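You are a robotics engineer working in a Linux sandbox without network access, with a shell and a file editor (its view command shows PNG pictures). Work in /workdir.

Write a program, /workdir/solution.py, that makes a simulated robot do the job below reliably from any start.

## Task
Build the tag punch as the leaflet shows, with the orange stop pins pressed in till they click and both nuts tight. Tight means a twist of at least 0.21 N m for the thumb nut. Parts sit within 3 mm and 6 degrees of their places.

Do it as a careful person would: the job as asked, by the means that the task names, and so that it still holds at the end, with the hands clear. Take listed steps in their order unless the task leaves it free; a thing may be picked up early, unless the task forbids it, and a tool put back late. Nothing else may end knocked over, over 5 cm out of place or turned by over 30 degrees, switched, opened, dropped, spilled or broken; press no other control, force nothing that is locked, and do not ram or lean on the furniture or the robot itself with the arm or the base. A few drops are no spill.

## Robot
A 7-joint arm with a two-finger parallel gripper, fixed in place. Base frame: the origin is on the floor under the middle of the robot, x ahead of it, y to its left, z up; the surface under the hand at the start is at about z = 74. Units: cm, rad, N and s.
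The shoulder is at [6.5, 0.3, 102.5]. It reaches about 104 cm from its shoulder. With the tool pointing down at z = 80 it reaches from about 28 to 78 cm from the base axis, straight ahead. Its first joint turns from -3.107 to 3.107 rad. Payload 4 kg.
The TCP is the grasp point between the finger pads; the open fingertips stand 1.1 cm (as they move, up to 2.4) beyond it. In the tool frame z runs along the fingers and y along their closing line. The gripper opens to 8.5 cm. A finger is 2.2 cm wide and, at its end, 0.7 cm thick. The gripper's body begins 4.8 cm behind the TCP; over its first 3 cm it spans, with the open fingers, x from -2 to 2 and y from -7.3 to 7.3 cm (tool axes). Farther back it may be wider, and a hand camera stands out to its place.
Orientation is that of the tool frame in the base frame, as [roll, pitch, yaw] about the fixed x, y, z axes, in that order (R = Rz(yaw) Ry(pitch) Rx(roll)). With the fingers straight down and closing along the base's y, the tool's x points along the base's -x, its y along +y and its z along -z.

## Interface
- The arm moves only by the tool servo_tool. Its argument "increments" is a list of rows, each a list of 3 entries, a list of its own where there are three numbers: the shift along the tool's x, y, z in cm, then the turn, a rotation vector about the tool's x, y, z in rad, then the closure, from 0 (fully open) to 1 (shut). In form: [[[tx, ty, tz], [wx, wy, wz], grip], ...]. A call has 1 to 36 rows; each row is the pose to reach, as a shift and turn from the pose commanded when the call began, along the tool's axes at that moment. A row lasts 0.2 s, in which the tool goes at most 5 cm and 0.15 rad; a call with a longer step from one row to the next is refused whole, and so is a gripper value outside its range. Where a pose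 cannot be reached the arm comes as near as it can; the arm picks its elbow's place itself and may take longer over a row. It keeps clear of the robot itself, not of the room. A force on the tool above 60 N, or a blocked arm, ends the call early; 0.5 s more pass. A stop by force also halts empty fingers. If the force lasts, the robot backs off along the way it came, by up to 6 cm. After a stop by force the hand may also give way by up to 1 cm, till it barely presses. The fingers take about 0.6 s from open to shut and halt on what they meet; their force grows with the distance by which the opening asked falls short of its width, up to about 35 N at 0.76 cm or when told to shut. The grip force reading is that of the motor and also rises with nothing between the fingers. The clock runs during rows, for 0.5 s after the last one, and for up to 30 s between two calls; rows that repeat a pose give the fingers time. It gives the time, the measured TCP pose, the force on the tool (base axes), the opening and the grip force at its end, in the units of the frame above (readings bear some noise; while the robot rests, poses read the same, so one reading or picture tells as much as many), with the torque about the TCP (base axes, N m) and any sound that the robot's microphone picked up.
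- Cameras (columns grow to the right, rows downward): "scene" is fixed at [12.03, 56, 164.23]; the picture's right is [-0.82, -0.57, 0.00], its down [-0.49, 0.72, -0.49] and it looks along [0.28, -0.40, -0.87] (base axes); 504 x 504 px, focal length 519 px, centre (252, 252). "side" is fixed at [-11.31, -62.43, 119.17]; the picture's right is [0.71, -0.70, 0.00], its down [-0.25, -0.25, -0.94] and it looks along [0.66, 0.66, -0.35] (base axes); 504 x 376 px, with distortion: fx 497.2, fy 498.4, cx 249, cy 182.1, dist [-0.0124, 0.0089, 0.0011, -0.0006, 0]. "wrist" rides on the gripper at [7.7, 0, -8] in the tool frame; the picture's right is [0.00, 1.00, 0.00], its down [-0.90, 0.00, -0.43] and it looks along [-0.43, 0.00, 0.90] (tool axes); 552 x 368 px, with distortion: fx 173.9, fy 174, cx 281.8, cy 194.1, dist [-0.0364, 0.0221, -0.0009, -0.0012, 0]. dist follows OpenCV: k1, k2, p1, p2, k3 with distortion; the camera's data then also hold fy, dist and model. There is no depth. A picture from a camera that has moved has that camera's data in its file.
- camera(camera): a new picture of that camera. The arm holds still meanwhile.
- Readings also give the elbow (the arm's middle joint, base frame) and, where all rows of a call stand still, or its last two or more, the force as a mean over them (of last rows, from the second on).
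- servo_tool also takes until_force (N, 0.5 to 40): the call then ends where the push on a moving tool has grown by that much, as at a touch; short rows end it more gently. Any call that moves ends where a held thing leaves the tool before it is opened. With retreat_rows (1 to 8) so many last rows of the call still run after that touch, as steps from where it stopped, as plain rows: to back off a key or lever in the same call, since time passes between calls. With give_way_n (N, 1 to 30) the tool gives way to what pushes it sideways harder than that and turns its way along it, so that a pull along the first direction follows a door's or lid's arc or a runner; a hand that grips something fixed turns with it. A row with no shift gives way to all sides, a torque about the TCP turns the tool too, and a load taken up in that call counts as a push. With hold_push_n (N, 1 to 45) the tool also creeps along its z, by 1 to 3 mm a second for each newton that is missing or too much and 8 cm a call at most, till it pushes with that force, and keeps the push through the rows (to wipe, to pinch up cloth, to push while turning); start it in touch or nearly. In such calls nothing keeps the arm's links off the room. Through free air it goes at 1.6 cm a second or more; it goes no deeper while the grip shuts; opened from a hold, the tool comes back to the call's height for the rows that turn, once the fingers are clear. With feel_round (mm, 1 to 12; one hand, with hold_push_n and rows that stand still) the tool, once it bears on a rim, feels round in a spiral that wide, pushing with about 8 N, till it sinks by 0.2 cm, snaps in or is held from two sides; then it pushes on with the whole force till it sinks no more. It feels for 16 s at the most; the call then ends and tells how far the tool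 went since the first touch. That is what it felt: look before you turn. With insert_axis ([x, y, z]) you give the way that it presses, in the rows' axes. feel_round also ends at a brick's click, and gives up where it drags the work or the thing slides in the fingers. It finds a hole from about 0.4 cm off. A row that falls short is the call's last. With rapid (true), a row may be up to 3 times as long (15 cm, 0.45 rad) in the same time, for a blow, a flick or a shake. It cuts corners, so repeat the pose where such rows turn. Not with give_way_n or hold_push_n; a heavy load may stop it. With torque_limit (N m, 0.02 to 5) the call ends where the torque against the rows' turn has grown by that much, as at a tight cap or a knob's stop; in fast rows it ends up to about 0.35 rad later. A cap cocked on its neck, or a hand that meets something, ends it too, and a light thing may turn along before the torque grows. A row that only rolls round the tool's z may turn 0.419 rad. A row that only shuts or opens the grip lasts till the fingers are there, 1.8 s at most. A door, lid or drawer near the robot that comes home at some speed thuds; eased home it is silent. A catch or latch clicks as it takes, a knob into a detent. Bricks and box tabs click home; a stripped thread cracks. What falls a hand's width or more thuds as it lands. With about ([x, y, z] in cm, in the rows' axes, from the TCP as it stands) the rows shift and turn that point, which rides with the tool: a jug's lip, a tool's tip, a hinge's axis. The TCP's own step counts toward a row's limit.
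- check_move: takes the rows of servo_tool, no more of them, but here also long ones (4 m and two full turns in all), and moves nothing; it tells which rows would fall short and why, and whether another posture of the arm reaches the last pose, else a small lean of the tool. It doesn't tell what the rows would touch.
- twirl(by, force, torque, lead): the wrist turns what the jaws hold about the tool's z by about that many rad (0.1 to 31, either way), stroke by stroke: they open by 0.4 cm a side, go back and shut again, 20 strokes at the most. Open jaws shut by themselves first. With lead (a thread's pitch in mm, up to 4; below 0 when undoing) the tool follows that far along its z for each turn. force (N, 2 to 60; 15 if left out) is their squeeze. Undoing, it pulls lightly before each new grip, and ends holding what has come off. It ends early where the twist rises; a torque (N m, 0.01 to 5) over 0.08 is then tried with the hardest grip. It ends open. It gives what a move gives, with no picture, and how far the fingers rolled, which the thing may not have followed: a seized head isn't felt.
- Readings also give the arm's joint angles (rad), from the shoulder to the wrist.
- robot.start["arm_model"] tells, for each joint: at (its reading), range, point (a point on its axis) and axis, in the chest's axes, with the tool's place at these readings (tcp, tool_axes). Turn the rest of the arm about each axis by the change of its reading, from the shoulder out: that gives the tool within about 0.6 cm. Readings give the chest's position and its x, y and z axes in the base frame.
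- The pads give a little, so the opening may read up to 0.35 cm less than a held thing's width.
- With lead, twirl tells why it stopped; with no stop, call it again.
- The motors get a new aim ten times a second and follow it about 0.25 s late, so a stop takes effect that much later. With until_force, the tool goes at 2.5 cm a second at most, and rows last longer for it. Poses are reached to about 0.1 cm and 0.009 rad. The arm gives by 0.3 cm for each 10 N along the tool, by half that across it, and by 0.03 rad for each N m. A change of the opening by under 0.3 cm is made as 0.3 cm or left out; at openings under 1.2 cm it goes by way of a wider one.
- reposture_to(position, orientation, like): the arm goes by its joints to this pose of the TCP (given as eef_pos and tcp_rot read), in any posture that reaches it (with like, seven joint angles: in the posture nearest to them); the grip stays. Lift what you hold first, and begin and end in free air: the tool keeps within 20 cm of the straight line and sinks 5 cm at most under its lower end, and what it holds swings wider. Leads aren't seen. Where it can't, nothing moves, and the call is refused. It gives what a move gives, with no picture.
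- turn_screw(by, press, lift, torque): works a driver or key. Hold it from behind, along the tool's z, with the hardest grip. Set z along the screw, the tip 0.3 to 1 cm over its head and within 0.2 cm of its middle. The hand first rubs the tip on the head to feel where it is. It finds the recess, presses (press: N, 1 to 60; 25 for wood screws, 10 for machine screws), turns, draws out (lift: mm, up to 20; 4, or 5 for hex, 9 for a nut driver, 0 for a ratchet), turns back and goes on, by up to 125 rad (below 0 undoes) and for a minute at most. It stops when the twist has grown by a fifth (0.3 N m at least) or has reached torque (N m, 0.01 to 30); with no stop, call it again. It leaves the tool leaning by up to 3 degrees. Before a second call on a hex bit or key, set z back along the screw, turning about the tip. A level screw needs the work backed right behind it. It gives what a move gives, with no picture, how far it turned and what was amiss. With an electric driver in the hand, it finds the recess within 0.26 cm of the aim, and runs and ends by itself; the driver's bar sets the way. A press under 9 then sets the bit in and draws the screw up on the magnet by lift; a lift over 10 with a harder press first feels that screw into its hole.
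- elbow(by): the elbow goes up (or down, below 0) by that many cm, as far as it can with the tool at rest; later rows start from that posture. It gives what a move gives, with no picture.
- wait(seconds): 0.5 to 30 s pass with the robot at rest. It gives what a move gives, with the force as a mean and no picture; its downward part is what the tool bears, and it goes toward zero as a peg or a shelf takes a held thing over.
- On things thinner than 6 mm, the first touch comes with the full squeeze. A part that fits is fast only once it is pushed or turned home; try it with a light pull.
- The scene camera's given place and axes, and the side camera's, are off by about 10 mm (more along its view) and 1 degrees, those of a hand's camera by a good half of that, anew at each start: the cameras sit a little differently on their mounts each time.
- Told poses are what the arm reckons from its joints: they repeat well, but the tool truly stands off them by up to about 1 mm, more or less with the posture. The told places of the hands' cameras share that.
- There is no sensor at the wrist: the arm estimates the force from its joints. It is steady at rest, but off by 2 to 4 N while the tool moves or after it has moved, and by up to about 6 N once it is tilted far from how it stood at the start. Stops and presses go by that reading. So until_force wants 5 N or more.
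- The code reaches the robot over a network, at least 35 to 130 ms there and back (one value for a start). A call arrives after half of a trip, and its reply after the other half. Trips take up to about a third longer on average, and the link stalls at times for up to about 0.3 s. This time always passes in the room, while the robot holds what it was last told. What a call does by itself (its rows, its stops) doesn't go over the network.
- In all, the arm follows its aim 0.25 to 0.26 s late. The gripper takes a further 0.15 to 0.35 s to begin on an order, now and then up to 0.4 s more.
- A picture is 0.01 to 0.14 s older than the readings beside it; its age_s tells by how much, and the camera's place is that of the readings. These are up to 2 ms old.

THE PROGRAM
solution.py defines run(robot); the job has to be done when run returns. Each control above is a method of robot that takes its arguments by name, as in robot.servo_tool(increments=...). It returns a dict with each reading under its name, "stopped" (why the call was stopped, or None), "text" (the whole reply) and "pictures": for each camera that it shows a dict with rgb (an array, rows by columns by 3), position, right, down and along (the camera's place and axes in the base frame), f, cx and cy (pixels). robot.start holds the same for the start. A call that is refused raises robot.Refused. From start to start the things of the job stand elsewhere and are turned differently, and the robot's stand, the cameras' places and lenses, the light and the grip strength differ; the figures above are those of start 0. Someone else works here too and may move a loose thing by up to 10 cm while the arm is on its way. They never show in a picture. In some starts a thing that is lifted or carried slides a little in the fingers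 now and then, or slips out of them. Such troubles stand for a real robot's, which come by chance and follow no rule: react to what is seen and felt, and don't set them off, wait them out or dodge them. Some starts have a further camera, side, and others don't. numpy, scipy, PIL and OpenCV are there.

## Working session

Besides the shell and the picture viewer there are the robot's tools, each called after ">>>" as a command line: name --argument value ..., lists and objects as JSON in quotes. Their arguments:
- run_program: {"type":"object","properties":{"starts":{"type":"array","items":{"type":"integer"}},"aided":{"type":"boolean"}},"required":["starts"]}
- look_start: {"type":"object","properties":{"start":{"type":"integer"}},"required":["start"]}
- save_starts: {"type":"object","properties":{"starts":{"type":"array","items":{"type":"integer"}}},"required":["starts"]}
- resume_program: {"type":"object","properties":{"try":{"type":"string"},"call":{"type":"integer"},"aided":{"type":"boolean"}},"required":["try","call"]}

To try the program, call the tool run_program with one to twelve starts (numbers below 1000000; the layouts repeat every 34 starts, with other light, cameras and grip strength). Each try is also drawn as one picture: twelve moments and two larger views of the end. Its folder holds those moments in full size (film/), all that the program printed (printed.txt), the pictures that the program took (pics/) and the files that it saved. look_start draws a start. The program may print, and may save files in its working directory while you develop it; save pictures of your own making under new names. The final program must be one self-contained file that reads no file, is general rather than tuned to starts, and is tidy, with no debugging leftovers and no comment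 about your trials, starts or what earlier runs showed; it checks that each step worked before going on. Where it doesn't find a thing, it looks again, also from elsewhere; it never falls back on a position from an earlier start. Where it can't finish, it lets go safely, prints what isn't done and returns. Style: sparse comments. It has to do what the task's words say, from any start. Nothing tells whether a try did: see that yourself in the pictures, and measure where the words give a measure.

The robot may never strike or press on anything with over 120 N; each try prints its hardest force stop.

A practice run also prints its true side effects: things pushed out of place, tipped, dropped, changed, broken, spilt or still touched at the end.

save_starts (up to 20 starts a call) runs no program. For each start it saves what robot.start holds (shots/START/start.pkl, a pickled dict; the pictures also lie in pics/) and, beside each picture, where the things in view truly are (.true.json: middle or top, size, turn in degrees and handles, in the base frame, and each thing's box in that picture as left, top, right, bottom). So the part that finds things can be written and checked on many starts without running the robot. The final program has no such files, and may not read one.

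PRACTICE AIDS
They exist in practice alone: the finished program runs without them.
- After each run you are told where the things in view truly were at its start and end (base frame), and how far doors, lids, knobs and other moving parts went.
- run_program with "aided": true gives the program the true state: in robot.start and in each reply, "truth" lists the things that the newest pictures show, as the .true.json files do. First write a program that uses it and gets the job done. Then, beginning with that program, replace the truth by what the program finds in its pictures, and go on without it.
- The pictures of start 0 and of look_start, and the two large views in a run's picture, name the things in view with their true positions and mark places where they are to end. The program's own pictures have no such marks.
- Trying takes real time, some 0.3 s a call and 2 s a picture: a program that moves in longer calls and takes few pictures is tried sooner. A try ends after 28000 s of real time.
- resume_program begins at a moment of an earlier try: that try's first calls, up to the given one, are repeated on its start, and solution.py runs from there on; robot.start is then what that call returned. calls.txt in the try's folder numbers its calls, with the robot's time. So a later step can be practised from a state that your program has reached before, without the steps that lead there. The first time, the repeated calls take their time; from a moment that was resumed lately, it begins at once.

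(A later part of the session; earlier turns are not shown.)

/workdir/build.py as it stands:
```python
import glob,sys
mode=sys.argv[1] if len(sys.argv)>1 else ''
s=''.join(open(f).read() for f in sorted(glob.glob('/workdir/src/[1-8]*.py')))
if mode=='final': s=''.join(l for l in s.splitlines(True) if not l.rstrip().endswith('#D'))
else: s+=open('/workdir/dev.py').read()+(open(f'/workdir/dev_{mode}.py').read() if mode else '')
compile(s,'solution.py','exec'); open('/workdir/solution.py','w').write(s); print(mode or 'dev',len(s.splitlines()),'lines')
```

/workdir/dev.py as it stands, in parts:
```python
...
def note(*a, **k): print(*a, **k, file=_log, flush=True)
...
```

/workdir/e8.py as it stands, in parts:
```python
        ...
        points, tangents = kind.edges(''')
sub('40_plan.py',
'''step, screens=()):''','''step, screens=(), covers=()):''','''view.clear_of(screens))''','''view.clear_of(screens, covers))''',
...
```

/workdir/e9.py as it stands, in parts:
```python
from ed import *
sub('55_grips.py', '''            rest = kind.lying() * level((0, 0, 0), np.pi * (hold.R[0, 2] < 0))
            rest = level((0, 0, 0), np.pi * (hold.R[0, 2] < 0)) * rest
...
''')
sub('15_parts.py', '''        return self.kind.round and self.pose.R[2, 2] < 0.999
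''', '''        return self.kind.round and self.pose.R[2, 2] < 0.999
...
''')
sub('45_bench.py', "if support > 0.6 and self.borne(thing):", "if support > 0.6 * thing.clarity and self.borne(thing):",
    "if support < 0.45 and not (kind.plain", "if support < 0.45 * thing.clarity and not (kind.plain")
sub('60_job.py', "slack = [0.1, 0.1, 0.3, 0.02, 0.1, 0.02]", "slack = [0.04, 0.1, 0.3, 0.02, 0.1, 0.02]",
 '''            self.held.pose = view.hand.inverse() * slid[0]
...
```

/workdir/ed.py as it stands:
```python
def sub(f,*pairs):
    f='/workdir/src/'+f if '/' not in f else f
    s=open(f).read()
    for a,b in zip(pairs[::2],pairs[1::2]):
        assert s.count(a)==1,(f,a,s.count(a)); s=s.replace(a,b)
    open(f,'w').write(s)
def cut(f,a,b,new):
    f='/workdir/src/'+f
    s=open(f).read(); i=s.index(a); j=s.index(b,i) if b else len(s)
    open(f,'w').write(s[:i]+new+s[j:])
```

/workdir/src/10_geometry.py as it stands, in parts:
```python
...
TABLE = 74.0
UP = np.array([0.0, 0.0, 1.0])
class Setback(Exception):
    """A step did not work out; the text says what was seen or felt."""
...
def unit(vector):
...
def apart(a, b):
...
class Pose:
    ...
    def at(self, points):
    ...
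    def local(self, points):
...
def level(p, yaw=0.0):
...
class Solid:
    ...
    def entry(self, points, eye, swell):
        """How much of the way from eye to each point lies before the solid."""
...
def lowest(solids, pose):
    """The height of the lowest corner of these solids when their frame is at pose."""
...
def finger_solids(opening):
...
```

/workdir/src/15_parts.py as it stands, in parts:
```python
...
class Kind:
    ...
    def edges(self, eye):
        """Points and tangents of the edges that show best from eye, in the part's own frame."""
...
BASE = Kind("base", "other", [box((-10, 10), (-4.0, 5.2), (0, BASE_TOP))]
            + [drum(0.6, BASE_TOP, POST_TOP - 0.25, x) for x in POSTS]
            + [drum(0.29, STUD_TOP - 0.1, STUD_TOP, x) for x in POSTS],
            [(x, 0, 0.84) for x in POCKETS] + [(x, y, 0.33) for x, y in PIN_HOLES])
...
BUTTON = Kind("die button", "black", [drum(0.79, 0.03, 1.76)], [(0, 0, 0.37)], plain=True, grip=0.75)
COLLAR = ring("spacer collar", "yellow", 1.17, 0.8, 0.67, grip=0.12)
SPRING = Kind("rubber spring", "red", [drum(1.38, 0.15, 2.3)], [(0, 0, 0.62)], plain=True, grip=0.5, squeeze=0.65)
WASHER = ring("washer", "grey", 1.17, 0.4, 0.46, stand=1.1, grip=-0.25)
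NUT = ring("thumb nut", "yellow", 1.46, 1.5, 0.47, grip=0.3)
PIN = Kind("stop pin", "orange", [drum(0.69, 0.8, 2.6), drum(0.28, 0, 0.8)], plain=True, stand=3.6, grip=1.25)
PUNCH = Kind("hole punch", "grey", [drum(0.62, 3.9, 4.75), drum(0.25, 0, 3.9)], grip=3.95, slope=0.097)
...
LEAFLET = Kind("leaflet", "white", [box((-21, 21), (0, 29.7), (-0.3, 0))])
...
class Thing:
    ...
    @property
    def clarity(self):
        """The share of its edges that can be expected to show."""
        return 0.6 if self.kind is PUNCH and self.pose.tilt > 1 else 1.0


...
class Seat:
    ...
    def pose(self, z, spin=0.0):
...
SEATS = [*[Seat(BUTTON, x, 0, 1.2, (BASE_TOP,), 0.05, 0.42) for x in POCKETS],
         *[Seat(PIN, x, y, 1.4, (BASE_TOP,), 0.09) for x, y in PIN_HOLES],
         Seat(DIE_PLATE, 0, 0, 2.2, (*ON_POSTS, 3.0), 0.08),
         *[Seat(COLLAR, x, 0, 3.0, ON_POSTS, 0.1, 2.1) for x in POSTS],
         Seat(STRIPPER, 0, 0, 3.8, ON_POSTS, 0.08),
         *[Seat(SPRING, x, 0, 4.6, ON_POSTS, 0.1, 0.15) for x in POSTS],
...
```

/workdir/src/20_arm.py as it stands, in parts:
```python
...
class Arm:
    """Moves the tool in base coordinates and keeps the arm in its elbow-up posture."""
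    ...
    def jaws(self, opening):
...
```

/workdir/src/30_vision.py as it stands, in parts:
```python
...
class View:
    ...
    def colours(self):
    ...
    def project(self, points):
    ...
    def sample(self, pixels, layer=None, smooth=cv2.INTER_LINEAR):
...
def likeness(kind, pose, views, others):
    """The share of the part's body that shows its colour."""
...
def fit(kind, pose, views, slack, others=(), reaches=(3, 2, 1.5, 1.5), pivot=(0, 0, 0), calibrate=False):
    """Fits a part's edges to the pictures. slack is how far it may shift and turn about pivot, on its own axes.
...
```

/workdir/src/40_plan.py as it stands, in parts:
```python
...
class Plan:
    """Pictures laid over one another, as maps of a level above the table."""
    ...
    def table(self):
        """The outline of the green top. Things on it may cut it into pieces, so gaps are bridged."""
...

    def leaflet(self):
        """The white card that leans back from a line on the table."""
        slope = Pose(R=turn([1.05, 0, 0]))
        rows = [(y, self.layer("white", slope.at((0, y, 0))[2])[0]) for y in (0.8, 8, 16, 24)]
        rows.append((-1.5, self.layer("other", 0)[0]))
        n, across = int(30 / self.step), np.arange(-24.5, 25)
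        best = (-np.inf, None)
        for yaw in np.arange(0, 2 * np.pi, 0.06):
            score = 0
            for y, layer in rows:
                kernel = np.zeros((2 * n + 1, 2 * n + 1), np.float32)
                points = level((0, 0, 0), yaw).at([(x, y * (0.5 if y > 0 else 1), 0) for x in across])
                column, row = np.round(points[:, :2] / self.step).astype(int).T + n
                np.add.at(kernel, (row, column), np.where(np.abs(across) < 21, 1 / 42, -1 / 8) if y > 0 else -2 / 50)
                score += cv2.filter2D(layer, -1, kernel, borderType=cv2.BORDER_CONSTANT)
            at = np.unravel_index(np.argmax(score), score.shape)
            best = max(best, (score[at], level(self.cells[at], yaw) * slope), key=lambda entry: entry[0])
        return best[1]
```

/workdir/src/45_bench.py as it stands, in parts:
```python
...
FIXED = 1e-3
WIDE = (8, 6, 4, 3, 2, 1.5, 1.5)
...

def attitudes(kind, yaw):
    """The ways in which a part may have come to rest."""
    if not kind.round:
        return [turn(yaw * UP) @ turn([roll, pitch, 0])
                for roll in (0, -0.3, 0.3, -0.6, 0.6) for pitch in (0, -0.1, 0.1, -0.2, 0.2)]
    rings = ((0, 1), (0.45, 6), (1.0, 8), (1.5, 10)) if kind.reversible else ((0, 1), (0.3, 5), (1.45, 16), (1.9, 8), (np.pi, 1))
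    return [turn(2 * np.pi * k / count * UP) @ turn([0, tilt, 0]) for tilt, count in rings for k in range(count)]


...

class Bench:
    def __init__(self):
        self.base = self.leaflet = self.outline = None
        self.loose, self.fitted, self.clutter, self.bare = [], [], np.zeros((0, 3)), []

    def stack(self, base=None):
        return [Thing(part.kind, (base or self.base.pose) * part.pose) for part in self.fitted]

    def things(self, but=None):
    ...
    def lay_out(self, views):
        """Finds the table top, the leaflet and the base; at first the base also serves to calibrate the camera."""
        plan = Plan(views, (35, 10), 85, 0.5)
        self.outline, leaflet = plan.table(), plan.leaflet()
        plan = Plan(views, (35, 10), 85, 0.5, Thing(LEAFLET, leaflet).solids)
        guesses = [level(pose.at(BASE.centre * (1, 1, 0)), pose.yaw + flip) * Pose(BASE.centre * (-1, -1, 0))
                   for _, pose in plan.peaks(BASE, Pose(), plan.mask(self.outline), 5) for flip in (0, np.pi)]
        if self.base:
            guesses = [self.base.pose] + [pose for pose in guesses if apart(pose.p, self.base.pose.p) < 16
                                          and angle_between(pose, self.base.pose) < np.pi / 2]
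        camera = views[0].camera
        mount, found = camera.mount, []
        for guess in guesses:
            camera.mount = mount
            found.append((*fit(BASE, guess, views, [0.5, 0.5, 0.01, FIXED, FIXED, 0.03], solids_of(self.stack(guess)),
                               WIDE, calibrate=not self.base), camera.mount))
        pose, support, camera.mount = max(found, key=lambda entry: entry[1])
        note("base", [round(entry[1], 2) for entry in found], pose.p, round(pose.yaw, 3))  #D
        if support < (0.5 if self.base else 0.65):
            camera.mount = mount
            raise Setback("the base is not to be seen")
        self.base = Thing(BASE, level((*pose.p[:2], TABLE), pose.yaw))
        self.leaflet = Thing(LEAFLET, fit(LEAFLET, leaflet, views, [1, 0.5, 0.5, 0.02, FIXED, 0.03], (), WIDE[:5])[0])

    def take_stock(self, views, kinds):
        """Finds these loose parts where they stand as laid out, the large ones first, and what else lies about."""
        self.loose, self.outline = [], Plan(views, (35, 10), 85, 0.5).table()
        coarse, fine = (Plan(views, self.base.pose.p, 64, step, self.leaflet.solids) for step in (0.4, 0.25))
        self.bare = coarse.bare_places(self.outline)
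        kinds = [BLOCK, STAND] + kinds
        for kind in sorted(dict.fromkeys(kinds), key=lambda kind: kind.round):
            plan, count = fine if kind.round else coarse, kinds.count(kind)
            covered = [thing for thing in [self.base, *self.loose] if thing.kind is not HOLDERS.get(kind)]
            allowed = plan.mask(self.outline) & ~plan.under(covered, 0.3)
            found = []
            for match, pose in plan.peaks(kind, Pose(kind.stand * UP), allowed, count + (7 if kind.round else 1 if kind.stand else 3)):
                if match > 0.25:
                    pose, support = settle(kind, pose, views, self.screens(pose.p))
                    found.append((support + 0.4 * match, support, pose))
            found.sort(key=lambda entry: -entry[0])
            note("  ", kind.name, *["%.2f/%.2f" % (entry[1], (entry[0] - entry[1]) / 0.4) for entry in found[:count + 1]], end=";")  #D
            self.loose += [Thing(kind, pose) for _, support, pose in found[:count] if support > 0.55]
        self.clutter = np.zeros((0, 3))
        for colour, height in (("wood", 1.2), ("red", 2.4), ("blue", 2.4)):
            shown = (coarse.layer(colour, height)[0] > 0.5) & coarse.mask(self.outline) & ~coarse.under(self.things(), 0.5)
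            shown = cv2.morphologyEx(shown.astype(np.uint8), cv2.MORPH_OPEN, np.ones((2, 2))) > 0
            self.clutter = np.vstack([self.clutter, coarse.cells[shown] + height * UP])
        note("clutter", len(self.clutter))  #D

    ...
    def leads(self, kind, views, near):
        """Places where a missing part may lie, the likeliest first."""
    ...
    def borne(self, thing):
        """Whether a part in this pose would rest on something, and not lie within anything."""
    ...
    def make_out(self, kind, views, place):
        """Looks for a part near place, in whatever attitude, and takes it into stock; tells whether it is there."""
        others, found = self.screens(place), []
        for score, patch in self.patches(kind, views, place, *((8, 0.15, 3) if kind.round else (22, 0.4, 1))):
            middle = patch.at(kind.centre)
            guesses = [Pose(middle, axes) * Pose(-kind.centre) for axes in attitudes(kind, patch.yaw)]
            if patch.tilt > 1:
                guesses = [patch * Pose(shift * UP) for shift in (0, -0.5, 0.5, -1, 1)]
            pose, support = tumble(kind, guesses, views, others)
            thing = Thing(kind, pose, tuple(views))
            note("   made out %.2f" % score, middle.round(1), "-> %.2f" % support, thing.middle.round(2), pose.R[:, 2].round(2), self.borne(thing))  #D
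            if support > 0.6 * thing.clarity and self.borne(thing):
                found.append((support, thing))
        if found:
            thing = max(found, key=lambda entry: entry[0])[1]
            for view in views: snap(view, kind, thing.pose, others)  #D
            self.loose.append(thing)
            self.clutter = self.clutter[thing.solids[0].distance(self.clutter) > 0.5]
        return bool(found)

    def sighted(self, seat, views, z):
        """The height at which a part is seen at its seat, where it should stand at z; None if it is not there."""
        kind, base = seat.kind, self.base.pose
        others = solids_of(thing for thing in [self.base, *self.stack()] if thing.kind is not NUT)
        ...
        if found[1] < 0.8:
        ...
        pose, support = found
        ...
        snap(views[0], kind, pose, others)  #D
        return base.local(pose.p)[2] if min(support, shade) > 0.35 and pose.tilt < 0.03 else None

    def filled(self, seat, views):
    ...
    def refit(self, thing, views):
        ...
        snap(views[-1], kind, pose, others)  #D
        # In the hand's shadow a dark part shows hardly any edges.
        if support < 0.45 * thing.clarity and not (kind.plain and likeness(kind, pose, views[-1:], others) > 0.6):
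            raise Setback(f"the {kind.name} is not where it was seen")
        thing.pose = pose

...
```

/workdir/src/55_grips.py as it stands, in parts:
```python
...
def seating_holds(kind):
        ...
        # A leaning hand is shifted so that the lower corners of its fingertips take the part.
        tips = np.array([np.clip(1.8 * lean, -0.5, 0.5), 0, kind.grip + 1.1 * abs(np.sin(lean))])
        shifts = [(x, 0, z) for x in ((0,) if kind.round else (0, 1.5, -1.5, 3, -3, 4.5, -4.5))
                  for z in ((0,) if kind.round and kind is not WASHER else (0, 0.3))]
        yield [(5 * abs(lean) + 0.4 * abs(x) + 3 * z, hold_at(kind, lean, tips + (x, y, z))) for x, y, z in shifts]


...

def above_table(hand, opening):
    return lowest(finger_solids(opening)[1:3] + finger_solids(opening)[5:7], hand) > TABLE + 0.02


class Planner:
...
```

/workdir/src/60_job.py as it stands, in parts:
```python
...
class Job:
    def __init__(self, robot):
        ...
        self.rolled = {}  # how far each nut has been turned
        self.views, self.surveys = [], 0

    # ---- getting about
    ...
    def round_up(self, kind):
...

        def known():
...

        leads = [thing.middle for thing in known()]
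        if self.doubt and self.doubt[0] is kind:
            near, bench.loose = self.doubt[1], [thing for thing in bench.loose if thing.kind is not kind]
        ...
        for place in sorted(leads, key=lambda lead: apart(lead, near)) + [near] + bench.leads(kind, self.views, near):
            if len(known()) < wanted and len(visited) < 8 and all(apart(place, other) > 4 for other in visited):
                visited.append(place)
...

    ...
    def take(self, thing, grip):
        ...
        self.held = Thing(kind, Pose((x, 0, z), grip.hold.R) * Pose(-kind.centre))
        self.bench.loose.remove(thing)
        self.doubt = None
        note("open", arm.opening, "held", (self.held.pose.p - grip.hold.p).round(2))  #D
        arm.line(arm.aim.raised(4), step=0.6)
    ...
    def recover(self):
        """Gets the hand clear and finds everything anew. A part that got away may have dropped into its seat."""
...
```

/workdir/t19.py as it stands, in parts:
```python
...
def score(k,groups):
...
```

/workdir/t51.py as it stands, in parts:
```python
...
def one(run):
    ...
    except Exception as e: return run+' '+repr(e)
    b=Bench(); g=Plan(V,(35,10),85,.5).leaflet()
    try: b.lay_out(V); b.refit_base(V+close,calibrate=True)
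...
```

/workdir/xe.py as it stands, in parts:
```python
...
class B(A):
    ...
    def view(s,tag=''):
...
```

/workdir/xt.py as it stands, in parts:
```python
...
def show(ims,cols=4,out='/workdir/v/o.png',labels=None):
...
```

```bash
cd /workdir && cat > e10.py <<'EOF'
from ed import *
sub('40_plan.py', '''    def leaflet(self):
        """The white card that leans back from a line on the table."""
''', '''    def leaflets(self):
        """Likely poses of the white card that leans back from a line on the table."""
''', '''        best = (-np.inf, None)
''', '''        found = []
''', '''            best = max(best, (score[at], level(self.cells[at], yaw) * slope), key=lambda entry: entry[0])
        return best[1]
''', '''            found.append((score[at], level(self.cells[at], yaw) * slope))
        return [pose for _, pose in sorted(found, key=lambda entry: -entry[0])[:12]]
''')
sub('45_bench.py', '''def attitudes(kind, yaw):''', '''def fit_leaflet(guesses, views):
    best = guesses[0], 0.0
    for guess in guesses:
        best = max(best, fit(LEAFLET, guess, views, [1, 0.5, 0.5, 0.02, FIXED, 0.03], (), WIDE), key=lambda entry: entry[1])
        if best[1] > 0.6:
            break
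    note("leaflet %.2f" % best[1], best[0].p.round(1), round(best[0].yaw, 2))  #D
    return Thing(LEAFLET, best[0])


def attitudes(kind, yaw):''',
'''        self.outline, leaflet = plan.table(), plan.leaflet()
        plan = Plan(views, (35, 10), 85, 0.5, Thing(LEAFLET, leaflet).solids)
''', '''        self.outline = plan.table()
        self.leaflet = fit_leaflet([self.leaflet.pose] * bool(self.leaflet) + plan.leaflets(), views)
        plan = Plan(views, (35, 10), 85, 0.5, self.leaflet.solids)
'''.replace("[self.leaflet.pose] * bool(self.leaflet) + plan.leaflets()", "plan.leaflets()"),
'''        self.leaflet = Thing(LEAFLET, fit(LEAFLET, leaflet, views, [1, 0.5, 0.5, 0.02, FIXED, 0.03], (), WIDE[:5])[0])
''', '',
'''        self.loose, self.outline = [], Plan(views, (35, 10), 85, 0.5).table()
''', '''        self.loose, self.outline = [], Plan(views, (35, 10), 85, 0.5).table()
        self.leaflet = fit_leaflet([self.leaflet.pose], views)
''',
'''            if support > 0.6 * thing.clarity and self.borne(thing):
''', '''            shown = sum(len(view.edges(kind, pose, others)[0]) for view in views)
            if shown > 40 and support > (0.36 if thing.faint and in_the_open(pose, views) else 0.6) and self.borne(thing):
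''',
'''class Bench:''', '''def in_the_open(punch, views):
    """Whether the table shows on both sides of a lying punch's shank."""
    shank, across = punch.at(np.outer(np.arange(0.5, 3.5, 0.5), UP)), 0.7 * unit(np.cross(punch.R[:, 2], UP))
    return all(np.mean([view.sample(view.project(side)[None], view.colours["green"]) for view in views]) > 0.6
               for side in (shank + across, shank - across))


class Bench:''',
'''        return base.local(pose.p)[2] if min(support, shade) > 0.35 and pose.tilt < 0.03 else None
''', '''        return base.local(pose.p)[2] if support > max(0.35, 0.68 - 0.5 * shade) and pose.tilt < 0.03 else None
''',
'''        # In the hand's shadow a dark part shows hardly any edges.
        if support < 0.45 * thing.clarity and not (kind.plain and likeness(kind, pose, views[-1:], others) > 0.6):
            raise Setback(f"the {kind.name} is not where it was seen")
''', '''        newest = views[-1:] if len(views[-1].edges(kind, pose, others)[0]) > 20 else views
        support = fit(kind, pose, newest, [0.05, 0.05] + [FIXED] * 4, others, (1.5,))[1]
        # In the hand's shadow a dark part shows hardly any edges, and a shiny one loses its colour.
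        if support < (0.25 if thing.faint else 0.42) and likeness(kind, pose, newest, others) < 0.6:
            raise Setback(f"the {kind.name} is not where it was seen")
''')
sub('15_parts.py', '''    def clarity(self):
        """The share of its edges that can be expected to show."""
        return 0.6 if self.kind is PUNCH and self.pose.tilt > 1 else 1.0
''', '''    def faint(self):
        return self.kind is PUNCH and self.pose.tilt > 1
''')
sub('55_grips.py', '''        tips = np.array([np.clip(1.8 * lean, -0.5, 0.5), 0, kind.grip + 1.1 * abs(np.sin(lean))])
''', '''        aside = 0.8 * np.sign(lean) if kind is WASHER else np.clip(1.8 * lean, -0.5, 0.5)
        tips = np.array([aside, 0, kind.grip + 1.1 * abs(np.sin(lean))])
''', '''for z in ((0,) if kind.round and kind is not WASHER else (0, 0.3))]''', '''for z in ((0, 0.2) if kind is WASHER else (0,) if kind.round else (0, 0.3))]''',
'''def above_table(hand, opening):
    return lowest(finger_solids(opening)[1:3] + finger_solids(opening)[5:7], hand) > TABLE + 0.02
''', '''def above_table(hand, opening):
    """The fingertips may just graze the table."""
    return lowest(finger_solids(opening)[1:3] + finger_solids(opening)[5:7], hand) > TABLE - 0.08
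''')
cut('60_job.py', '''        leads = [thing.middle for thing in known()]
''', '''            if len(known()) < wanted and len(visited)''', '''        places = []
        if self.doubt and self.doubt[0] is kind:
            near = self.doubt[1]
            places = sorted((thing.middle for thing in known()), key=lambda place: apart(place, near)) + [near]
            bench.loose = [thing for thing in bench.loose if thing.kind is not kind]
        self.doubt = None
        if not known() and not self.views:
            self.recover()
        if known():
            return
        self.arm.jaws(8.5)
        visited = []
        for place in places + bench.leads(kind, self.views, near):
''')
sub('60_job.py', '''        self.bench.loose.remove(thing)
        self.doubt = None
''', '''        self.bench.loose.remove(thing)
        self.doubt, self.views = None, []
''', '''        self.views, self.surveys = [], 0
''', '''        self.views = []  # the last survey's pictures, till a part is taken
        self.surveys = 0
''')
EOF
python3 e10.py && sed -i 's/g=Plan(V,(35,10),85,.5).leaflet()/g=Plan(V,(35,10),85,.5).leaflets()[0]/' t51.py && python3 - <<'EOF'
from t51 import *
print(one('025_start67')); print(one('025_start56'))
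EOF
python3 t42.py 3 5 17 21 24 33 | grep -o '^[0-9]*:\|\[washer[^]]*\]' | tr '\n' ' '
```

```text
025_start67 guess [51.5 57.  74. ] -0.52 -> [49.3 61.  76.8] -0.77 tilt 1.056 sup 0.28 | [ 0.3  0.5 -2.2] -0.01 sup 0.97 rel base 1.66
025_start56 guess [58.5 56.5 74. ] -0.88 -> [57.7 56.3 75.8] -0.90 tilt 1.039 sup 0.27 | [ 0.8 -0.5 -1.1] -0.01 sup 0.62 rel base 1.67
3: [washer l0.2 x0.8 z0.0 gap0.70 room0.60] [washer l0.2 x0.8 z0.0 gap0.70 room0.61] 5: [washer l0.2 x0.8 z0.0 gap0.70 room0.67] [washer l0.3 x0.8 z0.0 gap0.70 room0.64] 17: [washer l0.2 x0.8 z0.0 gap0.70 room0.58] [washer l0.4 x0.8 z-0.0 gap0.70 room0.60] 21: [washer l0.1 x0.8 z0.2 gap0.70 room0.69] [washer l0.2 x0.8 z0.0 gap0.70 room0.59] 24: [washer l0.1 x0.8 z-0.0 gap0.70 room0.65] [washer l0.2 x0.8 z0.0 gap0.70 room0.60] 33: [washer l0.2 x0.8 z0.0 gap0.70 room0.57] [washer l0.3 x0.8 z0.2 gap0.70 room0.60] 
```

```bash
cd /workdir && python3 - <<'EOF'
from ed import *
sub('45_bench.py','''        self.outline = plan.table()
        self.leaflet = fit_leaflet(plan.leaflets(), views)
        plan = Plan(views, (35, 10), 85, 0.5, self.leaflet.solids)
''','''        self.outline, leaflets = plan.table(), plan.leaflets()
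        plan = Plan(views, (35, 10), 85, 0.5, Thing(LEAFLET, leaflets[0]).solids)
''','''        self.base = Thing(BASE, level((*pose.p[:2], TABLE), pose.yaw))
''','''        self.base = Thing(BASE, level((*pose.p[:2], TABLE), pose.yaw))
        self.leaflet = fit_leaflet(leaflets, views)
''','if best[1] > 0.6:\n            break','if best[1] > 0.75:\n            break')
sub('40_plan.py','level(self.cells[at], yaw) * slope))','level(self.cells[at] + 0.5 * UP, yaw) * slope))')
EOF
time python3 t51.py | cut -c1-12,40-150
```

```text
021_start1 g -> [42.5 58.2 74.4] -0.62 tilt 1.052 sup 0.81 | [ 0.1 -0.   0. ] 0.00 sup 0.97 rel base 1.56
021_start11 4 -> [48.4 58.1 74.6] -0.65 tilt 1.047 sup 0.90 | [-0.   0.1  0. ] 0.00 sup 0.99 rel base 1.52
021_start12 4 -> [46.3 58.4 74.5] -0.64 tilt 1.048 sup 0.85 | [0.1 0.  0.1] -0.00 sup 0.97 rel base 1.54
021_start14 4 -> [76.1  5.6 74.5] -1.57 tilt 1.018 sup 0.51 | [ 0.2 -0.2 -0.1] -0.01 sup 0.83 rel base 1.64
021_start3 g -> [58.  59.5 74.4] -0.95 tilt 1.055 sup 0.92 | [ 0.1  0.  -0. ] -0.00 sup 0.97 rel base 1.75
021_start5 g -> [49.1 52.6 74.5] -0.75 tilt 1.052 sup 0.98 | [-0.1  0.   0. ] 0.00 sup 0.98 rel base 1.57
021_start7 g -> [63.3 54.5 74.4] -0.64 tilt 1.059 sup 0.96 | [ 0.1 -0.   0.1] 0.00 sup 0.97 rel base 1.35
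021_start9 g -> [43.6 59.8 74.5] -0.81 tilt 1.053 sup 0.86 | [ 0.1 -0.1  0. ] -0.00 sup 0.98 rel base 1.76
022_start15 4 -> [68.8 -1.6 74.5] -1.50 tilt 1.049 sup 0.92 | [-0.1 -0.   0.3] -0.00 sup 0.85 rel base 1.48
022_start17 8 -> [81.  18.  74.5] -1.50 tilt 1.061 sup 0.88 | [ 0.1 -0.1 -0. ] -0.01 sup 0.99 rel base 1.72
022_start20 4 -> [48.6 51.6 74.6] -0.69 tilt 1.051 sup 0.98 | [-0.1  0.   0. ] 0.00 sup 1.00 rel base 1.51
024_start10 4 -> [54.9 62.9 74.5] -0.64 tilt 1.049 sup 0.97 | [-0.1  0.   0. ] 0.00 sup 0.99 rel base 1.49
024_start21 6 -> [56.3 62.4 74.4] -0.76 tilt 1.053 sup 0.86 | [-0.   0.2 -0. ] 0.00 sup 0.96 rel base 1.59
024_start22 4 -> [58.6 55.8 74.5] -0.93 tilt 1.048 sup 0.97 | [-0. -0.  0.] 0.00 sup 0.97 rel base 1.69
024_start24 2 -> [50.6 58.8 74.4] -0.82 tilt 1.047 sup 0.84 | [-0.   0.1  0.1] 0.00 sup 0.92 rel base 1.68
024_start27 6 -> [56.7 51.5 74.5] -0.75 tilt 1.046 sup 0.85 | [ 0.1 -0.   0.1] 0.00 sup 0.96 rel base 1.48
024_start28 0 -> [59.7 43.4 74.5] -0.70 tilt 1.046 sup 0.90 | [-0.  0.  0.] 0.00 sup 0.99 rel base 1.32
024_start29 2 -> [63.9  5.6 74.5] -1.40 tilt 1.049 sup 0.90 | [-0.1 -0.   0.2] 0.00 sup 0.86 rel base 1.49
024_start30 6 -> [55.1 59.  74.4] -0.74 tilt 1.050 sup 0.89 | [-0.   0.1  0.1] 0.00 sup 0.93 rel base 1.56
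024_start31 8 -> [37.6 62.7 74.4] -0.62 tilt 1.051 sup 0.77 | [0.  0.  0.1] 0.00 sup 1.00 rel base 1.66
024_start32 6 -> [33.5 65.9 74.5] -0.79 tilt 1.050 sup 0.96 | [ 0.1 -0.   0. ] -0.00 sup 1.00 rel base 1.89
024_start33 6 -> [49.5 61.6 74.5] -0.78 tilt 1.058 sup 0.76 | [ 0.2 -0.1 -0. ] -0.00 sup 0.93 rel base 1.67
024_start8 g -> [60.3 55.9 74.4] -0.66 tilt 1.067 sup 0.54 | [-0.1  0.2  0. ] -0.00 sup 0.89 rel base 1.41
025_start36 6 -> [50.6 46.  74.8] -0.79 tilt 1.013 sup 0.78 | [ 0.1 -0.   0. ] -0.00 sup 0.82 rel base 1.52
025_start60 0 -> [49.3 54.1 74.6] -0.71 tilt 1.051 sup 0.66 | [-0.2  0.1  0.1] 0.00 sup 0.84 rel base 1.55
025_start37 4 -> [58.  59.4 74.6] -0.96 tilt 1.051 sup 0.97 | [-0.  -0.1  0. ] -0.00 sup 0.97 rel base 1.75
025_start41 4 -> [63.4 54.4 74.5] -0.64 tilt 1.045 sup 0.98 | [-0.  -0.1  0.1] 0.00 sup 0.98 rel base 1.35
025_start44 4 -> [54.9 62.8 74.6] -0.64 tilt 1.047 sup 0.83 | [-0.2  0.1  0.1] 0.00 sup 0.97 rel base 1.49
025_start48 0 -> [76.3  5.6 74.5] -1.58 tilt 1.051 sup 0.89 | [ 0.  -0.1  0. ] 0.00 sup 0.99 rel base 1.66
025_start51 8 -> [81.  18.  74.5] -1.50 tilt 1.062 sup 0.89 | [-0. -0. -0.] -0.01 sup 0.96 rel base 1.72
025_start54 4 -> [48.5 51.4 74.6] -0.69 tilt 1.046 sup 0.95 | [-0.1  0.   0.1] 0.00 sup 0.96 rel base 1.51
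025_start55 6 -> [55.9 62.7 74.5] -0.75 tilt 1.048 sup 0.64 | [ 0.2 -0.1  0. ] -0.00 sup 0.99 rel base 1.6
025_start56 8 -> [58.7 55.9 74.4] -0.93 tilt 1.054 sup 0.81 | [-0.   0.1 -0.1] 0.00 sup 0.85 rel base 1.69
025_start58 2 -> [50.8 58.6 74.5] -0.83 tilt 1.048 sup 0.80 | [0.  0.1 0. ] 0.00 sup 0.96 rel base 1.68
025_start67 2 -> [49.7 61.5 74.6] -0.78 tilt 1.057 sup 0.96 | [-0.  0. -0.] -0.00 sup 0.97 rel base 1.67
real	2m14.580s
user	4m18.657s
sys	0m1.420s
```

```bash
cd /workdir && cat > dev_drops.py <<'EOF'

Job.tighten = lambda s: None
_normal = _run
def _run(robot):
    rng = np.random.default_rng(int(abs(np.sum(robot.start["pictures"]["scene"]["position"])) * 1000) + SEED)
    odds = {BUTTON: .17, PIN: .3, COLLAR: .15, SPRING: .2, PUNCH: .3, WASHER: .3, NUT: .25}
    chosen = {seat for seat in SEATS if rng.random() < odds.get(seat.kind, .2)}
    line, thread, lower = Arm.line, Job.thread, Job.lower_and_open
    def armed(arm, goal, step=2.5, *a, **k):
        job = _J[0]
        if job.held and step == .6 and job.todo[0] in chosen:
            chosen.discard(job.todo[0]); _drop[0] = int(rng.integers(2, 8) if rng.random() < .3 else rng.integers(8, 26)); note('INJECT', _drop[0], end=' ')
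        return line(arm, goal, step, *a, **k)
    def disarmed(f):
        def g(*a, **k): _drop[0] = None; return f(*a, **k)
        return g
    Arm.line, Job.thread, Job.lower_and_open, Job.recover = armed, disarmed(thread), disarmed(lower), disarmed(Job.recover)
    import builtins; said = []; globals()['print'] = lambda *a, **k: builtins.print(*a, **k) if k else said.append(a[0])
    _normal(robot); builtins.print(len(said) - 1, 'setbacks;', said[-1][:60])
SEED = 1
EOF
python3 build.py drops
```

```text
drops 1816 lines
```

>>> run_program --starts '[34,38,40,47,50,52,53,57,59,35,39,43]'

```text
start 34: the simulator could not run this start; take another

start 38: the program ran to its end; ended at 1224 s after 737 calls; force stops 0; side effects: none; picture: runs/026_start38/film.png
truly, at the start (base frame, cm): punch base middle [42.4, 43.0, 80.1], turned 76.0 degrees; die plate middle [18.6, 57.1, 75.6], turned 50.0 degrees; stripper plate middle [60.1, 11.9, 75.6], turned 51.0 degrees; punch plate middle [12.6, 62.1, 75.6], turned 50.0 degrees; head plate middle [66.9, 0.1, 75.2], turned 74.0 degrees; die button middle [25.9, 39.7, 74.9], turned 134.0 degrees; hole punch middle [80.7, 25.4, 76.4], turned 77.0 degrees; die button middle [46.9, 26.3, 74.9], turned -43.0 degrees; hole punch middle [27.6, 33.8, 76.4], turned 124.0 degrees; die button middle [31.0, 30.5, 74.9], turned 36.0 degrees; hole punch middle [63.7, 28.6, 76.4], turned 149.0 degrees; spacer collar middle [28.1, 25.5, 74.4], turned 159.0 degrees; rubber spring middle [37.3, 73.5, 75.2], turned -75.0 degrees; washer middle [35.2, 63.9, 75.3], turned -68.0 degrees; spacer collar middle [21.7, 34.4, 74.4], turned 83.0 degrees; rubber spring middle [27.8, 67.7, 75.2], turned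 34.0 degrees
truly, at the end (base frame, cm): punch base middle [42.4, 43.0, 80.1], turned 76.0 degrees; die plate middle [42.9, 42.8, 76.6], turned 76.0 degrees; stripper plate middle [42.9, 42.9, 78.2], turned 76.0 degrees; punch plate middle [43.0, 42.9, 81.4], turned 76.0 degrees; head plate middle [66.9, 0.1, 75.2], turned 74.0 degrees; die button middle [41.9, 38.8, 76.1], turned -171.0 degrees; hole punch middle [51.8, 45.4, 74.5], turned 50.0 degrees; die button middle [44.0, 46.9, 76.1], turned -165.0 degrees; hole punch middle [41.9, 38.8, 80.4], turned 82.0 degrees; die button middle [43.0, 42.9, 76.1], turned -41.0 degrees; hole punch middle [42.9, 42.9, 80.4], turned 106.0 degrees; spacer collar middle [44.9, 50.4, 77.4], turned 94.0 degrees; rubber spring middle [44.9, 50.4, 79.8], turned -149.0 degrees; washer middle [35.2, 63.9, 75.3], turned -68.0 degrees; spacer collar middle [41.0, 35.3, 77.4], turned 29.0 degrees; rubber spring middle [41.0, 35.3, 79.8], turned -55.0 degrees
11 setbacks; Not done: hole punch, head plate, washer, washer, thumb nut,

start 40: the program ran to its end; ended at 1341 s after 705 calls; force stops 0; side effects: none; picture: runs/026_start40/film.png
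truly, at the start (base frame, cm): punch base middle [38.9, 42.5, 80.1], turned -45.0 degrees; die plate middle [20.5, 66.3, 75.6], turned 44.0 degrees; stripper plate middle [56.2, 19.5, 75.6], turned 43.0 degrees; punch plate middle [15.1, 71.9, 75.6], turned 44.0 degrees; head plate middle [65.0, 6.9, 75.2], turned -94.0 degrees; die button middle [27.0, 28.1, 74.9], turned -174.0 degrees; hole punch middle [34.7, 35.8, 76.4], turned -50.0 degrees; die button middle [40.7, 55.8, 74.9], turned 35.0 degrees; hole punch middle [48.7, 50.2, 76.4], turned 66.0 degrees; die button middle [9.2, 58.6, 74.9], turned 104.0 degrees; hole punch middle [53.0, 44.5, 76.4], turned -38.0 degrees; spacer collar middle [32.5, 57.5, 74.4], turned -31.0 degrees; rubber spring middle [33.3, 29.5, 75.2], turned 144.0 degrees; washer middle [33.8, 64.7, 75.3], turned -43.0 degrees; spacer collar middle [54.4, 40.0, 74.4], turned -32.0 degrees; rubber spring middle [18.6, 44.2, 75.2], turned 45.0 degrees
truly, at the end (base frame, cm): punch base middle [38.9, 42.5, 80.1], turned -45.0 degrees; die plate middle [20.5, 66.3, 75.6], turned 44.0 degrees; stripper plate middle [56.2, 19.5, 75.6], turned 43.0 degrees; punch plate middle [15.1, 71.9, 75.6], turned 44.0 degrees; head plate middle [65.0, 6.9, 75.2], turned -94.0 degrees; die button middle [38.5, 42.1, 76.1], turned -163.0 degrees; hole punch middle [34.7, 35.8, 76.4], turned -50.0 degrees; die button middle [35.6, 45.0, 76.1], turned -56.0 degrees; hole punch middle [48.7, 50.2, 76.4], turned 66.0 degrees; die button middle [41.5, 39.1, 76.1], turned 132.0 degrees; hole punch middle [53.6, 45.1, 76.4], turned -35.0 degrees; spacer collar middle [32.5, 57.5, 74.4], turned -31.0 degrees; rubber spring middle [33.3, 29.5, 75.2],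 turned 144.0 degrees; washer middle [33.8, 64.7, 75.3], turned -43.0 degrees; spacer collar middle [54.4, 40.0, 74.4], turned -32.0 degrees; rubber spring middle [18.6, 44.2, 75.2], turned 45.0 degrees
8 setbacks; Not done: stop pin, die plate, spacer collar, spacer collar,

start 47: the program ran to its end; ended at 2388 s after 1375 calls; force stops 0; side effects: none; picture: runs/026_start47/film.png
truly, at the start (base frame, cm): punch base middle [39.2, 48.0, 80.1], turned -42.0 degrees; die plate middle [7.1, 70.0, 75.6], turned 47.0 degrees; stripper plate middle [55.7, 25.2, 75.6], turned 31.0 degrees; punch plate middle [1.4, 75.3, 75.6], turned 47.0 degrees; head plate middle [61.7, 19.3, 75.8], turned -138.0 degrees; die button middle [27.9, 27.6, 74.9], turned -55.0 degrees; hole punch middle [23.8, 35.7, 76.4], turned -99.0 degrees; die button middle [11.0, 47.4, 74.9], turned -135.0 degrees; hole punch middle [44.9, 55.5, 76.4], turned 37.0 degrees; die button middle [16.3, 41.9, 74.9], turned 0.0 degrees; hole punch middle [55.2, 45.6, 76.4], turned 159.0 degrees; spacer collar middle [27.7, 67.7, 74.4], turned -86.0 degrees; rubber spring middle [16.2, 53.8, 75.2], turned -133.0 degrees; washer middle [19.1, 64.2, 75.3], turned -58.0 degrees; spacer collar middle [26.4, 32.4, 74.4], turned 142.0 degrees; rubber spring middle [24.2, 44.0, 75.2], turned -144.0 degrees
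truly, at the end (base frame, cm): punch base middle [39.2, 48.0, 80.1], turned -42.0 degrees; die plate middle [38.8, 47.5, 76.6], turned 138.0 degrees; stripper plate middle [38.8, 47.5, 78.2], turned 138.0 degrees; punch plate middle [38.7, 47.6, 81.4], turned 138.0 degrees; head plate middle [38.8, 47.5, 83.4], turned -42.0 degrees; die button middle [35.6, 50.3, 76.1], turned -174.0 degrees; hole punch middle [41.9, 44.8, 80.4], turned 122.0 degrees; die button middle [41.9, 44.8, 76.1], turned -102.0 degrees; hole punch middle [38.8, 47.6, 80.4], turned 41.0 degrees; die button middle [38.8, 47.5, 76.1], turned -2.0 degrees; hole punch middle [35.6, 50.4, 80.4], turned -152.0 degrees; spacer collar middle [44.6, 42.3, 77.4], turned -119.0 degrees; rubber spring middle [44.6, 42.4, 79.8], turned -171.0 degrees; washer middle [44.6, 42.3, 84.2], turned -86.0 degrees; spacer collar middle [33.0, 52.7, 77.4], turned 122.0 degrees; rubber spring middle [33.0, 52.7, 79.8], turned -155.0 degrees
13 setbacks; The tag punch is built.

start 50: the program ran to its end; ended at 266 s after 177 calls; force stops 0; side effects: none; picture: runs/026_start50/film.png
truly, at the start (base frame, cm): punch base middle [50.6, -1.8, 80.1], turned 171.0 degrees; die plate middle [43.1, 26.3, 75.6], turned -4.0 degrees; stripper plate middle [45.1, -32.8, 75.6], turned 10.0 degrees; punch plate middle [43.7, 34.1, 75.6], turned -4.0 degrees; head plate middle [44.2, -45.0, 75.2], turned -130.0 degrees; die button middle [34.6, 16.8, 74.9], turned 172.0 degrees; hole punch middle [63.3, -17.4, 76.4], turned 10.0 degrees; die button middle [32.9, 9.0, 74.9], turned 148.0 degrees; hole punch middle [30.9, -5.8, 76.4], turned 21.0 degrees; die button middle [35.2, -21.2,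 74.9], turned -160.0 degrees; hole punch middle [36.2, -2.9, 76.4], turned -108.0 degrees; spacer collar middle [29.5, 15.7, 74.4], turned 168.0 degrees; rubber spring middle [65.4, 29.0, 75.2], turned 168.0 degrees; washer middle [55.4, 17.4, 75.3], turned -66.0 degrees; spacer collar middle [29.7, 33.4, 74.4], turned -162.0 degrees; rubber spring middle [39.0, 9.5, 75.2], turned 91.0 degrees
truly, at the end (base frame, cm): punch base middle [50.6, -1.8, 80.1], turned 171.0 degrees; die plate middle [43.1, 26.3, 75.6], turned -4.0 degrees; stripper plate middle [45.1, -32.8, 75.6], turned 10.0 degrees; punch plate middle [43.7, 34.1, 75.6], turned -4.0 degrees; head plate middle [44.2, -45.0, 75.2], turned -130.0 degrees; die button middle [34.6, 16.8, 74.9], turned 172.0 degrees; hole punch middle [63.3, -17.4, 76.4], turned 10.0 degrees; die button middle [32.9, 9.0, 74.9], turned 148.0 degrees; hole punch middle [30.9, -5.8, 76.4], turned 21.0 degrees; die button middle [35.2, -21.2, 74.9], turned -160.0 degrees; hole punch middle [36.2, -2.9, 76.4], turned -108.0 degrees; spacer collar middle [29.5, 15.7, 74.4], turned 168.0 degrees; rubber spring middle [65.4, 29.0, 75.2], turned 168.0 degrees; washer middle [55.4, 17.4, 75.3], turned -66.0 degrees; spacer collar middle [29.7, 33.4, 74.4], turned -162.0 degrees; rubber spring middle [39.0, 9.5, 75.2], turned 91.0 degrees
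8 setbacks; Not done: die button, die button, die button, stop pin, stop

start 52: the program ran to its end; ended at 1079 s after 677 calls; force stops 0; side effects: none; picture: runs/026_start52/film.png
truly, at the start (base frame, cm): punch base middle [29.7, 48.6, 80.1], turned 51.0 degrees; die plate middle [4.9, 67.2, 75.6], turned 46.0 degrees; stripper plate middle [42.5, 14.9, 75.6], turned 76.0 degrees; punch plate middle [-0.7, 72.7, 75.6], turned 46.0 degrees; head plate middle [52.2, 13.4, 75.8], turned 66.0 degrees; die button middle [28.8, 25.7, 74.9], turned 100.0 degrees; hole punch middle [39.8, 42.8, 76.4], turned 30.0 degrees; die button middle [42.2, 40.4, 74.9], turned 47.0 degrees; hole punch middle [30.4, 31.7, 76.4], turned -74.0 degrees; die button middle [24.1, 57.6, 74.9], turned -140.0 degrees; hole punch middle [44.1, 48.1, 76.4], turned 84.0 degrees; spacer collar middle [12.4, 46.2, 74.4], turned -171.0 degrees; rubber spring middle [21.0, 53.4, 75.2], turned -66.0 degrees; washer middle [25.5, 68.1, 75.3], turned -58.0 degrees; spacer collar middle [14.0, 51.6, 74.4], turned -155.0 degrees; rubber spring middle [18.9, 34.1, 75.2], turned 164.0 degrees
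truly, at the end (base frame, cm): punch base middle [29.7, 48.6, 80.1], turned 51.0 degrees; die plate middle [30.1, 48.2, 76.6], turned 51.0 degrees; stripper plate middle [30.1, 48.3, 78.2], turned 51.0 degrees; punch plate middle [30.2, 48.3, 81.4], turned 51.0 degrees; head plate middle [30.2, 48.2, 83.4], turned 51.0 degrees; die button middle [32.7, 51.5, 76.1], turned -88.0 degrees; hole punch middle [27.5, 45.1, 80.4], turned 82.0 degrees; die button middle [30.1, 48.3, 76.1], turned 167.0 degrees; hole punch middle [32.7, 51.5, 80.4], turned -24.0 degrees; die button middle [27.5, 45.0, 76.1], turned -148.0 degrees; hole punch middle [30.1, 48.3, 80.4], turned -167.0 degrees; spacer collar middle [35.0, 54.3, 77.4], turned -125.0 degrees; rubber spring middle [25.3, 42.2, 79.8], turned 2.0 degrees; washer middle [35.0, 54.3, 84.2], turned 37.0 degrees; spacer collar middle [25.3, 42.2, 77.4], turned -81.0 degrees; rubber spring middle [35.0, 54.3, 79.8], turned -144.0 degrees
3 setbacks; The tag punch is built.

start 53: the simulator could not run this start; take another

start 57: the program ran to its end; ended at 1311 s after 780 calls; force stops 0; side effects: none; picture: runs/026_start57/film.png
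truly, at the start (base frame, cm): punch base middle [35.4, 39.0, 80.1], turned -45.0 degrees; die plate middle [11.6, 58.8, 75.6], turned 59.0 degrees; stripper plate middle [53.4, 14.7, 75.6], turned 47.0 degrees; punch plate middle [4.9, 62.7, 75.6], turned 59.0 degrees; head plate middle [68.1, 11.6, 75.6], turned -9.0 degrees; die button middle [21.3, 23.5, 74.9], turned 58.0 degrees; hole punch middle [26.7, 29.9, 76.4], turned 82.0 degrees; die button middle [44.9, 45.7, 74.9], turned 102.0 degrees; hole punch middle [61.3, 25.5, 76.4], turned -115.0 degrees; die button middle [28.5, 22.4, 74.9], turned -83.0 degrees; hole punch middle [31.9, 19.7, 76.4], turned 61.0 degrees; spacer collar middle [23.1, 34.5, 74.4], turned 46.0 degrees; rubber spring middle [18.3, 32.6, 75.2], turned -47.0 degrees; washer middle [28.2, 60.1, 75.3], turned -28.0 degrees; spacer collar middle [33.3, 71.4, 74.4], turned -157.0 degrees; rubber spring middle [-2.0, 50.2, 75.2], turned -80.0 degrees
truly, at the end (base frame, cm): punch base middle [35.4, 39.0, 80.1], turned -45.0 degrees; die plate middle [35.0, 38.5, 76.6], turned -45.0 degrees; stripper plate middle [35.1, 38.5, 78.2], turned 135.0 degrees; punch plate middle [35.1, 38.5, 81.4], turned 135.0 degrees; head plate middle [35.0, 38.5, 83.4], turned 135.0 degrees; die button middle [38.0, 35.6, 76.1], turned 109.0 degrees; hole punch middle [32.1, 41.5, 80.4], turned 116.0 degrees; die button middle [32.0, 41.5, 76.1], turned 25.0 degrees; hole punch middle [38.0, 35.6, 80.4], turned -56.0 degrees; die button middle [35.0, 38.6, 76.1], turned -4.0 degrees; hole punch middle [35.1, 38.5, 80.4], turned 78.0 degrees; spacer collar middle [29.5, 44.1, 77.4], turned 17.0 degrees; rubber spring middle [29.5, 44.1, 79.8],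 turned -78.0 degrees; washer middle [40.5, 33.1, 84.2], turned -41.0 degrees; spacer collar middle [40.6, 33.0, 77.4], turned 91.0 degrees; rubber spring middle [40.6, 33.0, 79.8], turned -140.0 degrees
5 setbacks; The tag punch is built.

start 59: the program ran to its end; ended at 1374 s after 718 calls; force stops 0; side effects: none; picture: runs/026_start59/film.png
truly, at the start (base frame, cm): punch base middle [38.2, 39.8, 80.1], turned -42.0 degrees; die plate middle [17.9, 58.4, 75.6], turned 48.0 degrees; stripper plate middle [59.6, 16.7, 75.6], turned 42.0 degrees; punch plate middle [12.1, 63.5, 75.6], turned 48.0 degrees; head plate middle [62.4, 1.7, 74.6], turned 31.0 degrees; die button middle [48.8, 47.1, 74.9], turned 40.0 degrees; hole punch middle [42.5, 12.8, 76.4], turned -95.0 degrees; die button middle [51.0, 30.2, 74.9], turned 155.0 degrees; hole punch middle [32.7, 34.4, 76.4], turned -25.0 degrees; die button middle [37.0, 29.4, 74.9], turned -156.0 degrees; hole punch middle [75.8, 21.6, 76.4], turned -127.0 degrees; spacer collar middle [24.8, 28.3, 74.4], turned 146.0 degrees; rubber spring middle [31.7, 55.7, 75.2], turned -8.0 degrees; washer middle [34.0, 64.9, 75.3], turned -40.0 degrees; spacer collar middle [21.0, 38.9, 74.4], turned -108.0 degrees; rubber spring middle [55.2, 39.8, 75.2], turned -143.0 degrees
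truly, at the end (base frame, cm): punch base middle [38.2, 39.8, 80.1], turned -42.0 degrees; die plate middle [37.9, 39.4, 76.6], turned 138.0 degrees; stripper plate middle [37.9, 39.4, 78.2], turned 138.0 degrees; punch plate middle [12.1, 63.5, 75.6], turned 48.0 degrees; head plate middle [62.4, 1.7, 74.6], turned 31.0 degrees; die button middle [37.8, 39.4, 76.1], turned 67.0 degrees; hole punch middle [42.5, 12.8, 76.4], turned -95.0 degrees; die button middle [40.9, 36.6, 76.1], turned -115.0 degrees; hole punch middle [32.7, 34.4, 76.4], turned -25.0 degrees; die button middle [34.7, 42.2, 76.1], turned 120.0 degrees; hole punch middle [75.8, 21.6, 76.4], turned -127.0 degrees; spacer collar middle [43.6, 34.2, 77.4], turned 131.0 degrees; rubber spring middle [32.0, 44.7, 79.8], turned -21.0 degrees; washer middle [34.0, 64.9, 75.3], turned -40.0 degrees; spacer collar middle [32.0, 44.6, 77.4], turned -138.0 degrees; rubber spring middle [47.1, 20.3, 75.4], turned -41.0 degrees
11 setbacks; Not done: rubber spring, punch plate, hole punch, hole punch

start 35: the simulator could not run this start; take another

start 39: the program ran to its end; ended at 981 s after 631 calls; force stops 0; side effects: none; picture: runs/026_start39/film.png
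truly, at the start (base frame, cm): punch base middle [20.3, 46.2, 80.1], turned -40.0 degrees; die plate middle [5.2, 61.5, 75.6], turned 33.0 degrees; stripper plate middle [50.0, 20.1, 75.6], turned 49.0 degrees; punch plate middle [1.0, 68.1, 75.6], turned 33.0 degrees; head plate middle [52.9, 7.3, 75.7], turned -109.0 degrees; die button middle [28.3, 24.1, 74.9], turned 86.0 degrees; hole punch middle [58.8, 36.9, 76.4], turned 85.0 degrees; die button middle [33.0, 48.6, 74.9], turned -144.0 degrees; hole punch middle [63.1, 33.1, 76.4], turned 23.0 degrees; die button middle [9.0, 54.5, 74.9], turned 108.0 degrees; hole punch middle [42.7, 54.2, 76.4], turned 147.0 degrees; spacer collar middle [4.1, 39.7, 74.4], turned -155.0 degrees; rubber spring middle [1.8, 45.0, 75.2], turned -108.0 degrees; washer middle [26.9, 75.1, 75.3], turned -56.0 degrees; spacer collar middle [32.4, 60.2, 74.4], turned 149.0 degrees; rubber spring middle [8.2, 44.3, 75.2], turned 137.0 degrees
truly, at the end (base frame, cm): punch base middle [20.3, 46.2, 80.1], turned -40.0 degrees; die plate middle [19.9, 45.8, 76.6], turned 140.0 degrees; stripper plate middle [19.9, 45.8, 78.2], turned 140.0 degrees; punch plate middle [19.9, 45.8, 81.4], turned 140.0 degrees; head plate middle [20.0, 45.8, 83.4], turned -40.0 degrees; die button middle [23.1, 43.1, 76.1], turned 161.0 degrees; hole punch middle [20.0, 45.8, 80.4], turned 105.0 degrees; die button middle [16.8, 48.5, 76.1], turned 129.0 degrees; hole punch middle [23.1, 43.1, 80.4], turned 86.0 degrees; die button middle [19.9, 45.8, 76.1], turned 97.0 degrees; hole punch middle [16.8, 48.6, 80.4], turned -179.0 degrees; spacer collar middle [14.0, 50.9, 77.4], turned 161.0 degrees; rubber spring middle [25.9, 40.7, 79.8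], turned -151.0 degrees; washer middle [25.9, 40.7, 84.2], turned -54.0 degrees; spacer collar middle [25.9, 40.7, 77.4], turned 137.0 degrees; rubber spring middle [14.0, 50.9, 79.8], turned 95.0 degrees
2 setbacks; The tag punch is built.

start 43: the program ran to its end; ended at 2630 s after 1410 calls; force stops 0; side effects: none; picture: runs/026_start43/film.png
truly, at the start (base frame, cm): punch base middle [26.5, 44.5, 80.1], turned 144.0 degrees; die plate middle [5.6, 59.3, 75.6], turned 38.0 degrees; stripper plate middle [49.4, 14.3, 75.6], turned 28.0 degrees; punch plate middle [0.7, 65.4, 75.6], turned 38.0 degrees; head plate middle [48.7, 3.7, 75.8], turned -165.0 degrees; die button middle [16.6, 40.4, 74.9], turned -131.0 degrees; hole punch middle [28.2, 24.1, 76.4], turned -6.0 degrees; die button middle [14.9, 37.1, 74.9], turned -42.0 degrees; hole punch middle [45.7, 33.5, 76.4], turned -143.0 degrees; die button middle [11.3, 35.3, 74.9], turned 11.0 degrees; hole punch middle [41.5, 31.9, 76.4], turned -59.0 degrees; spacer collar middle [10.0, 46.2, 74.4], turned -91.0 degrees; rubber spring middle [40.5, 38.8, 75.2], turned -132.0 degrees; washer middle [29.0, 62.1, 75.3], turned -70.0 degrees; spacer collar middle [18.6, 62.5, 74.4], turned -103.0 degrees; rubber spring middle [50.3, 45.9, 75.2], turned -32.0 degrees
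truly, at the end (base frame, cm): punch base middle [26.5, 44.5, 80.1], turned 144.0 degrees; die plate middle [26.9, 45.0, 76.6], turned 144.0 degrees; stripper plate middle [26.9, 45.0, 78.2], turned 144.0 degrees; punch plate middle [26.9, 44.9, 81.4], turned 144.0 degrees; head plate middle [48.7, 3.7, 75.8], turned -165.0 degrees; die button middle [30.2, 42.4, 76.1], turned 43.0 degrees; hole punch middle [30.3, 42.5, 80.4], turned 46.0 degrees; die button middle [26.9, 44.9, 76.1], turned -40.0 degrees; hole punch middle [23.9, 39.6, 75.7], turned -35.0 degrees; die button middle [23.5, 47.4, 76.1], turned -81.0 degrees; hole punch middle [44.7, 40.1, 74.5], turned -51.0 degrees; spacer collar middle [33.2, 40.3, 77.4], turned -149.0 degrees; rubber spring middle [33.2, 40.3, 79.8], turned -110.0 degrees; washer middle [29.0, 62.1, 75.3], turned -70.0 degrees; spacer collar middle [20.6, 49.6, 77.4], turned -122.0 degrees; rubber spring middle [20.6, 49.6, 79.8], turned -52.0 degrees
14 setbacks; Not done: hole punch, hole punch, head plate, washer, washer
```

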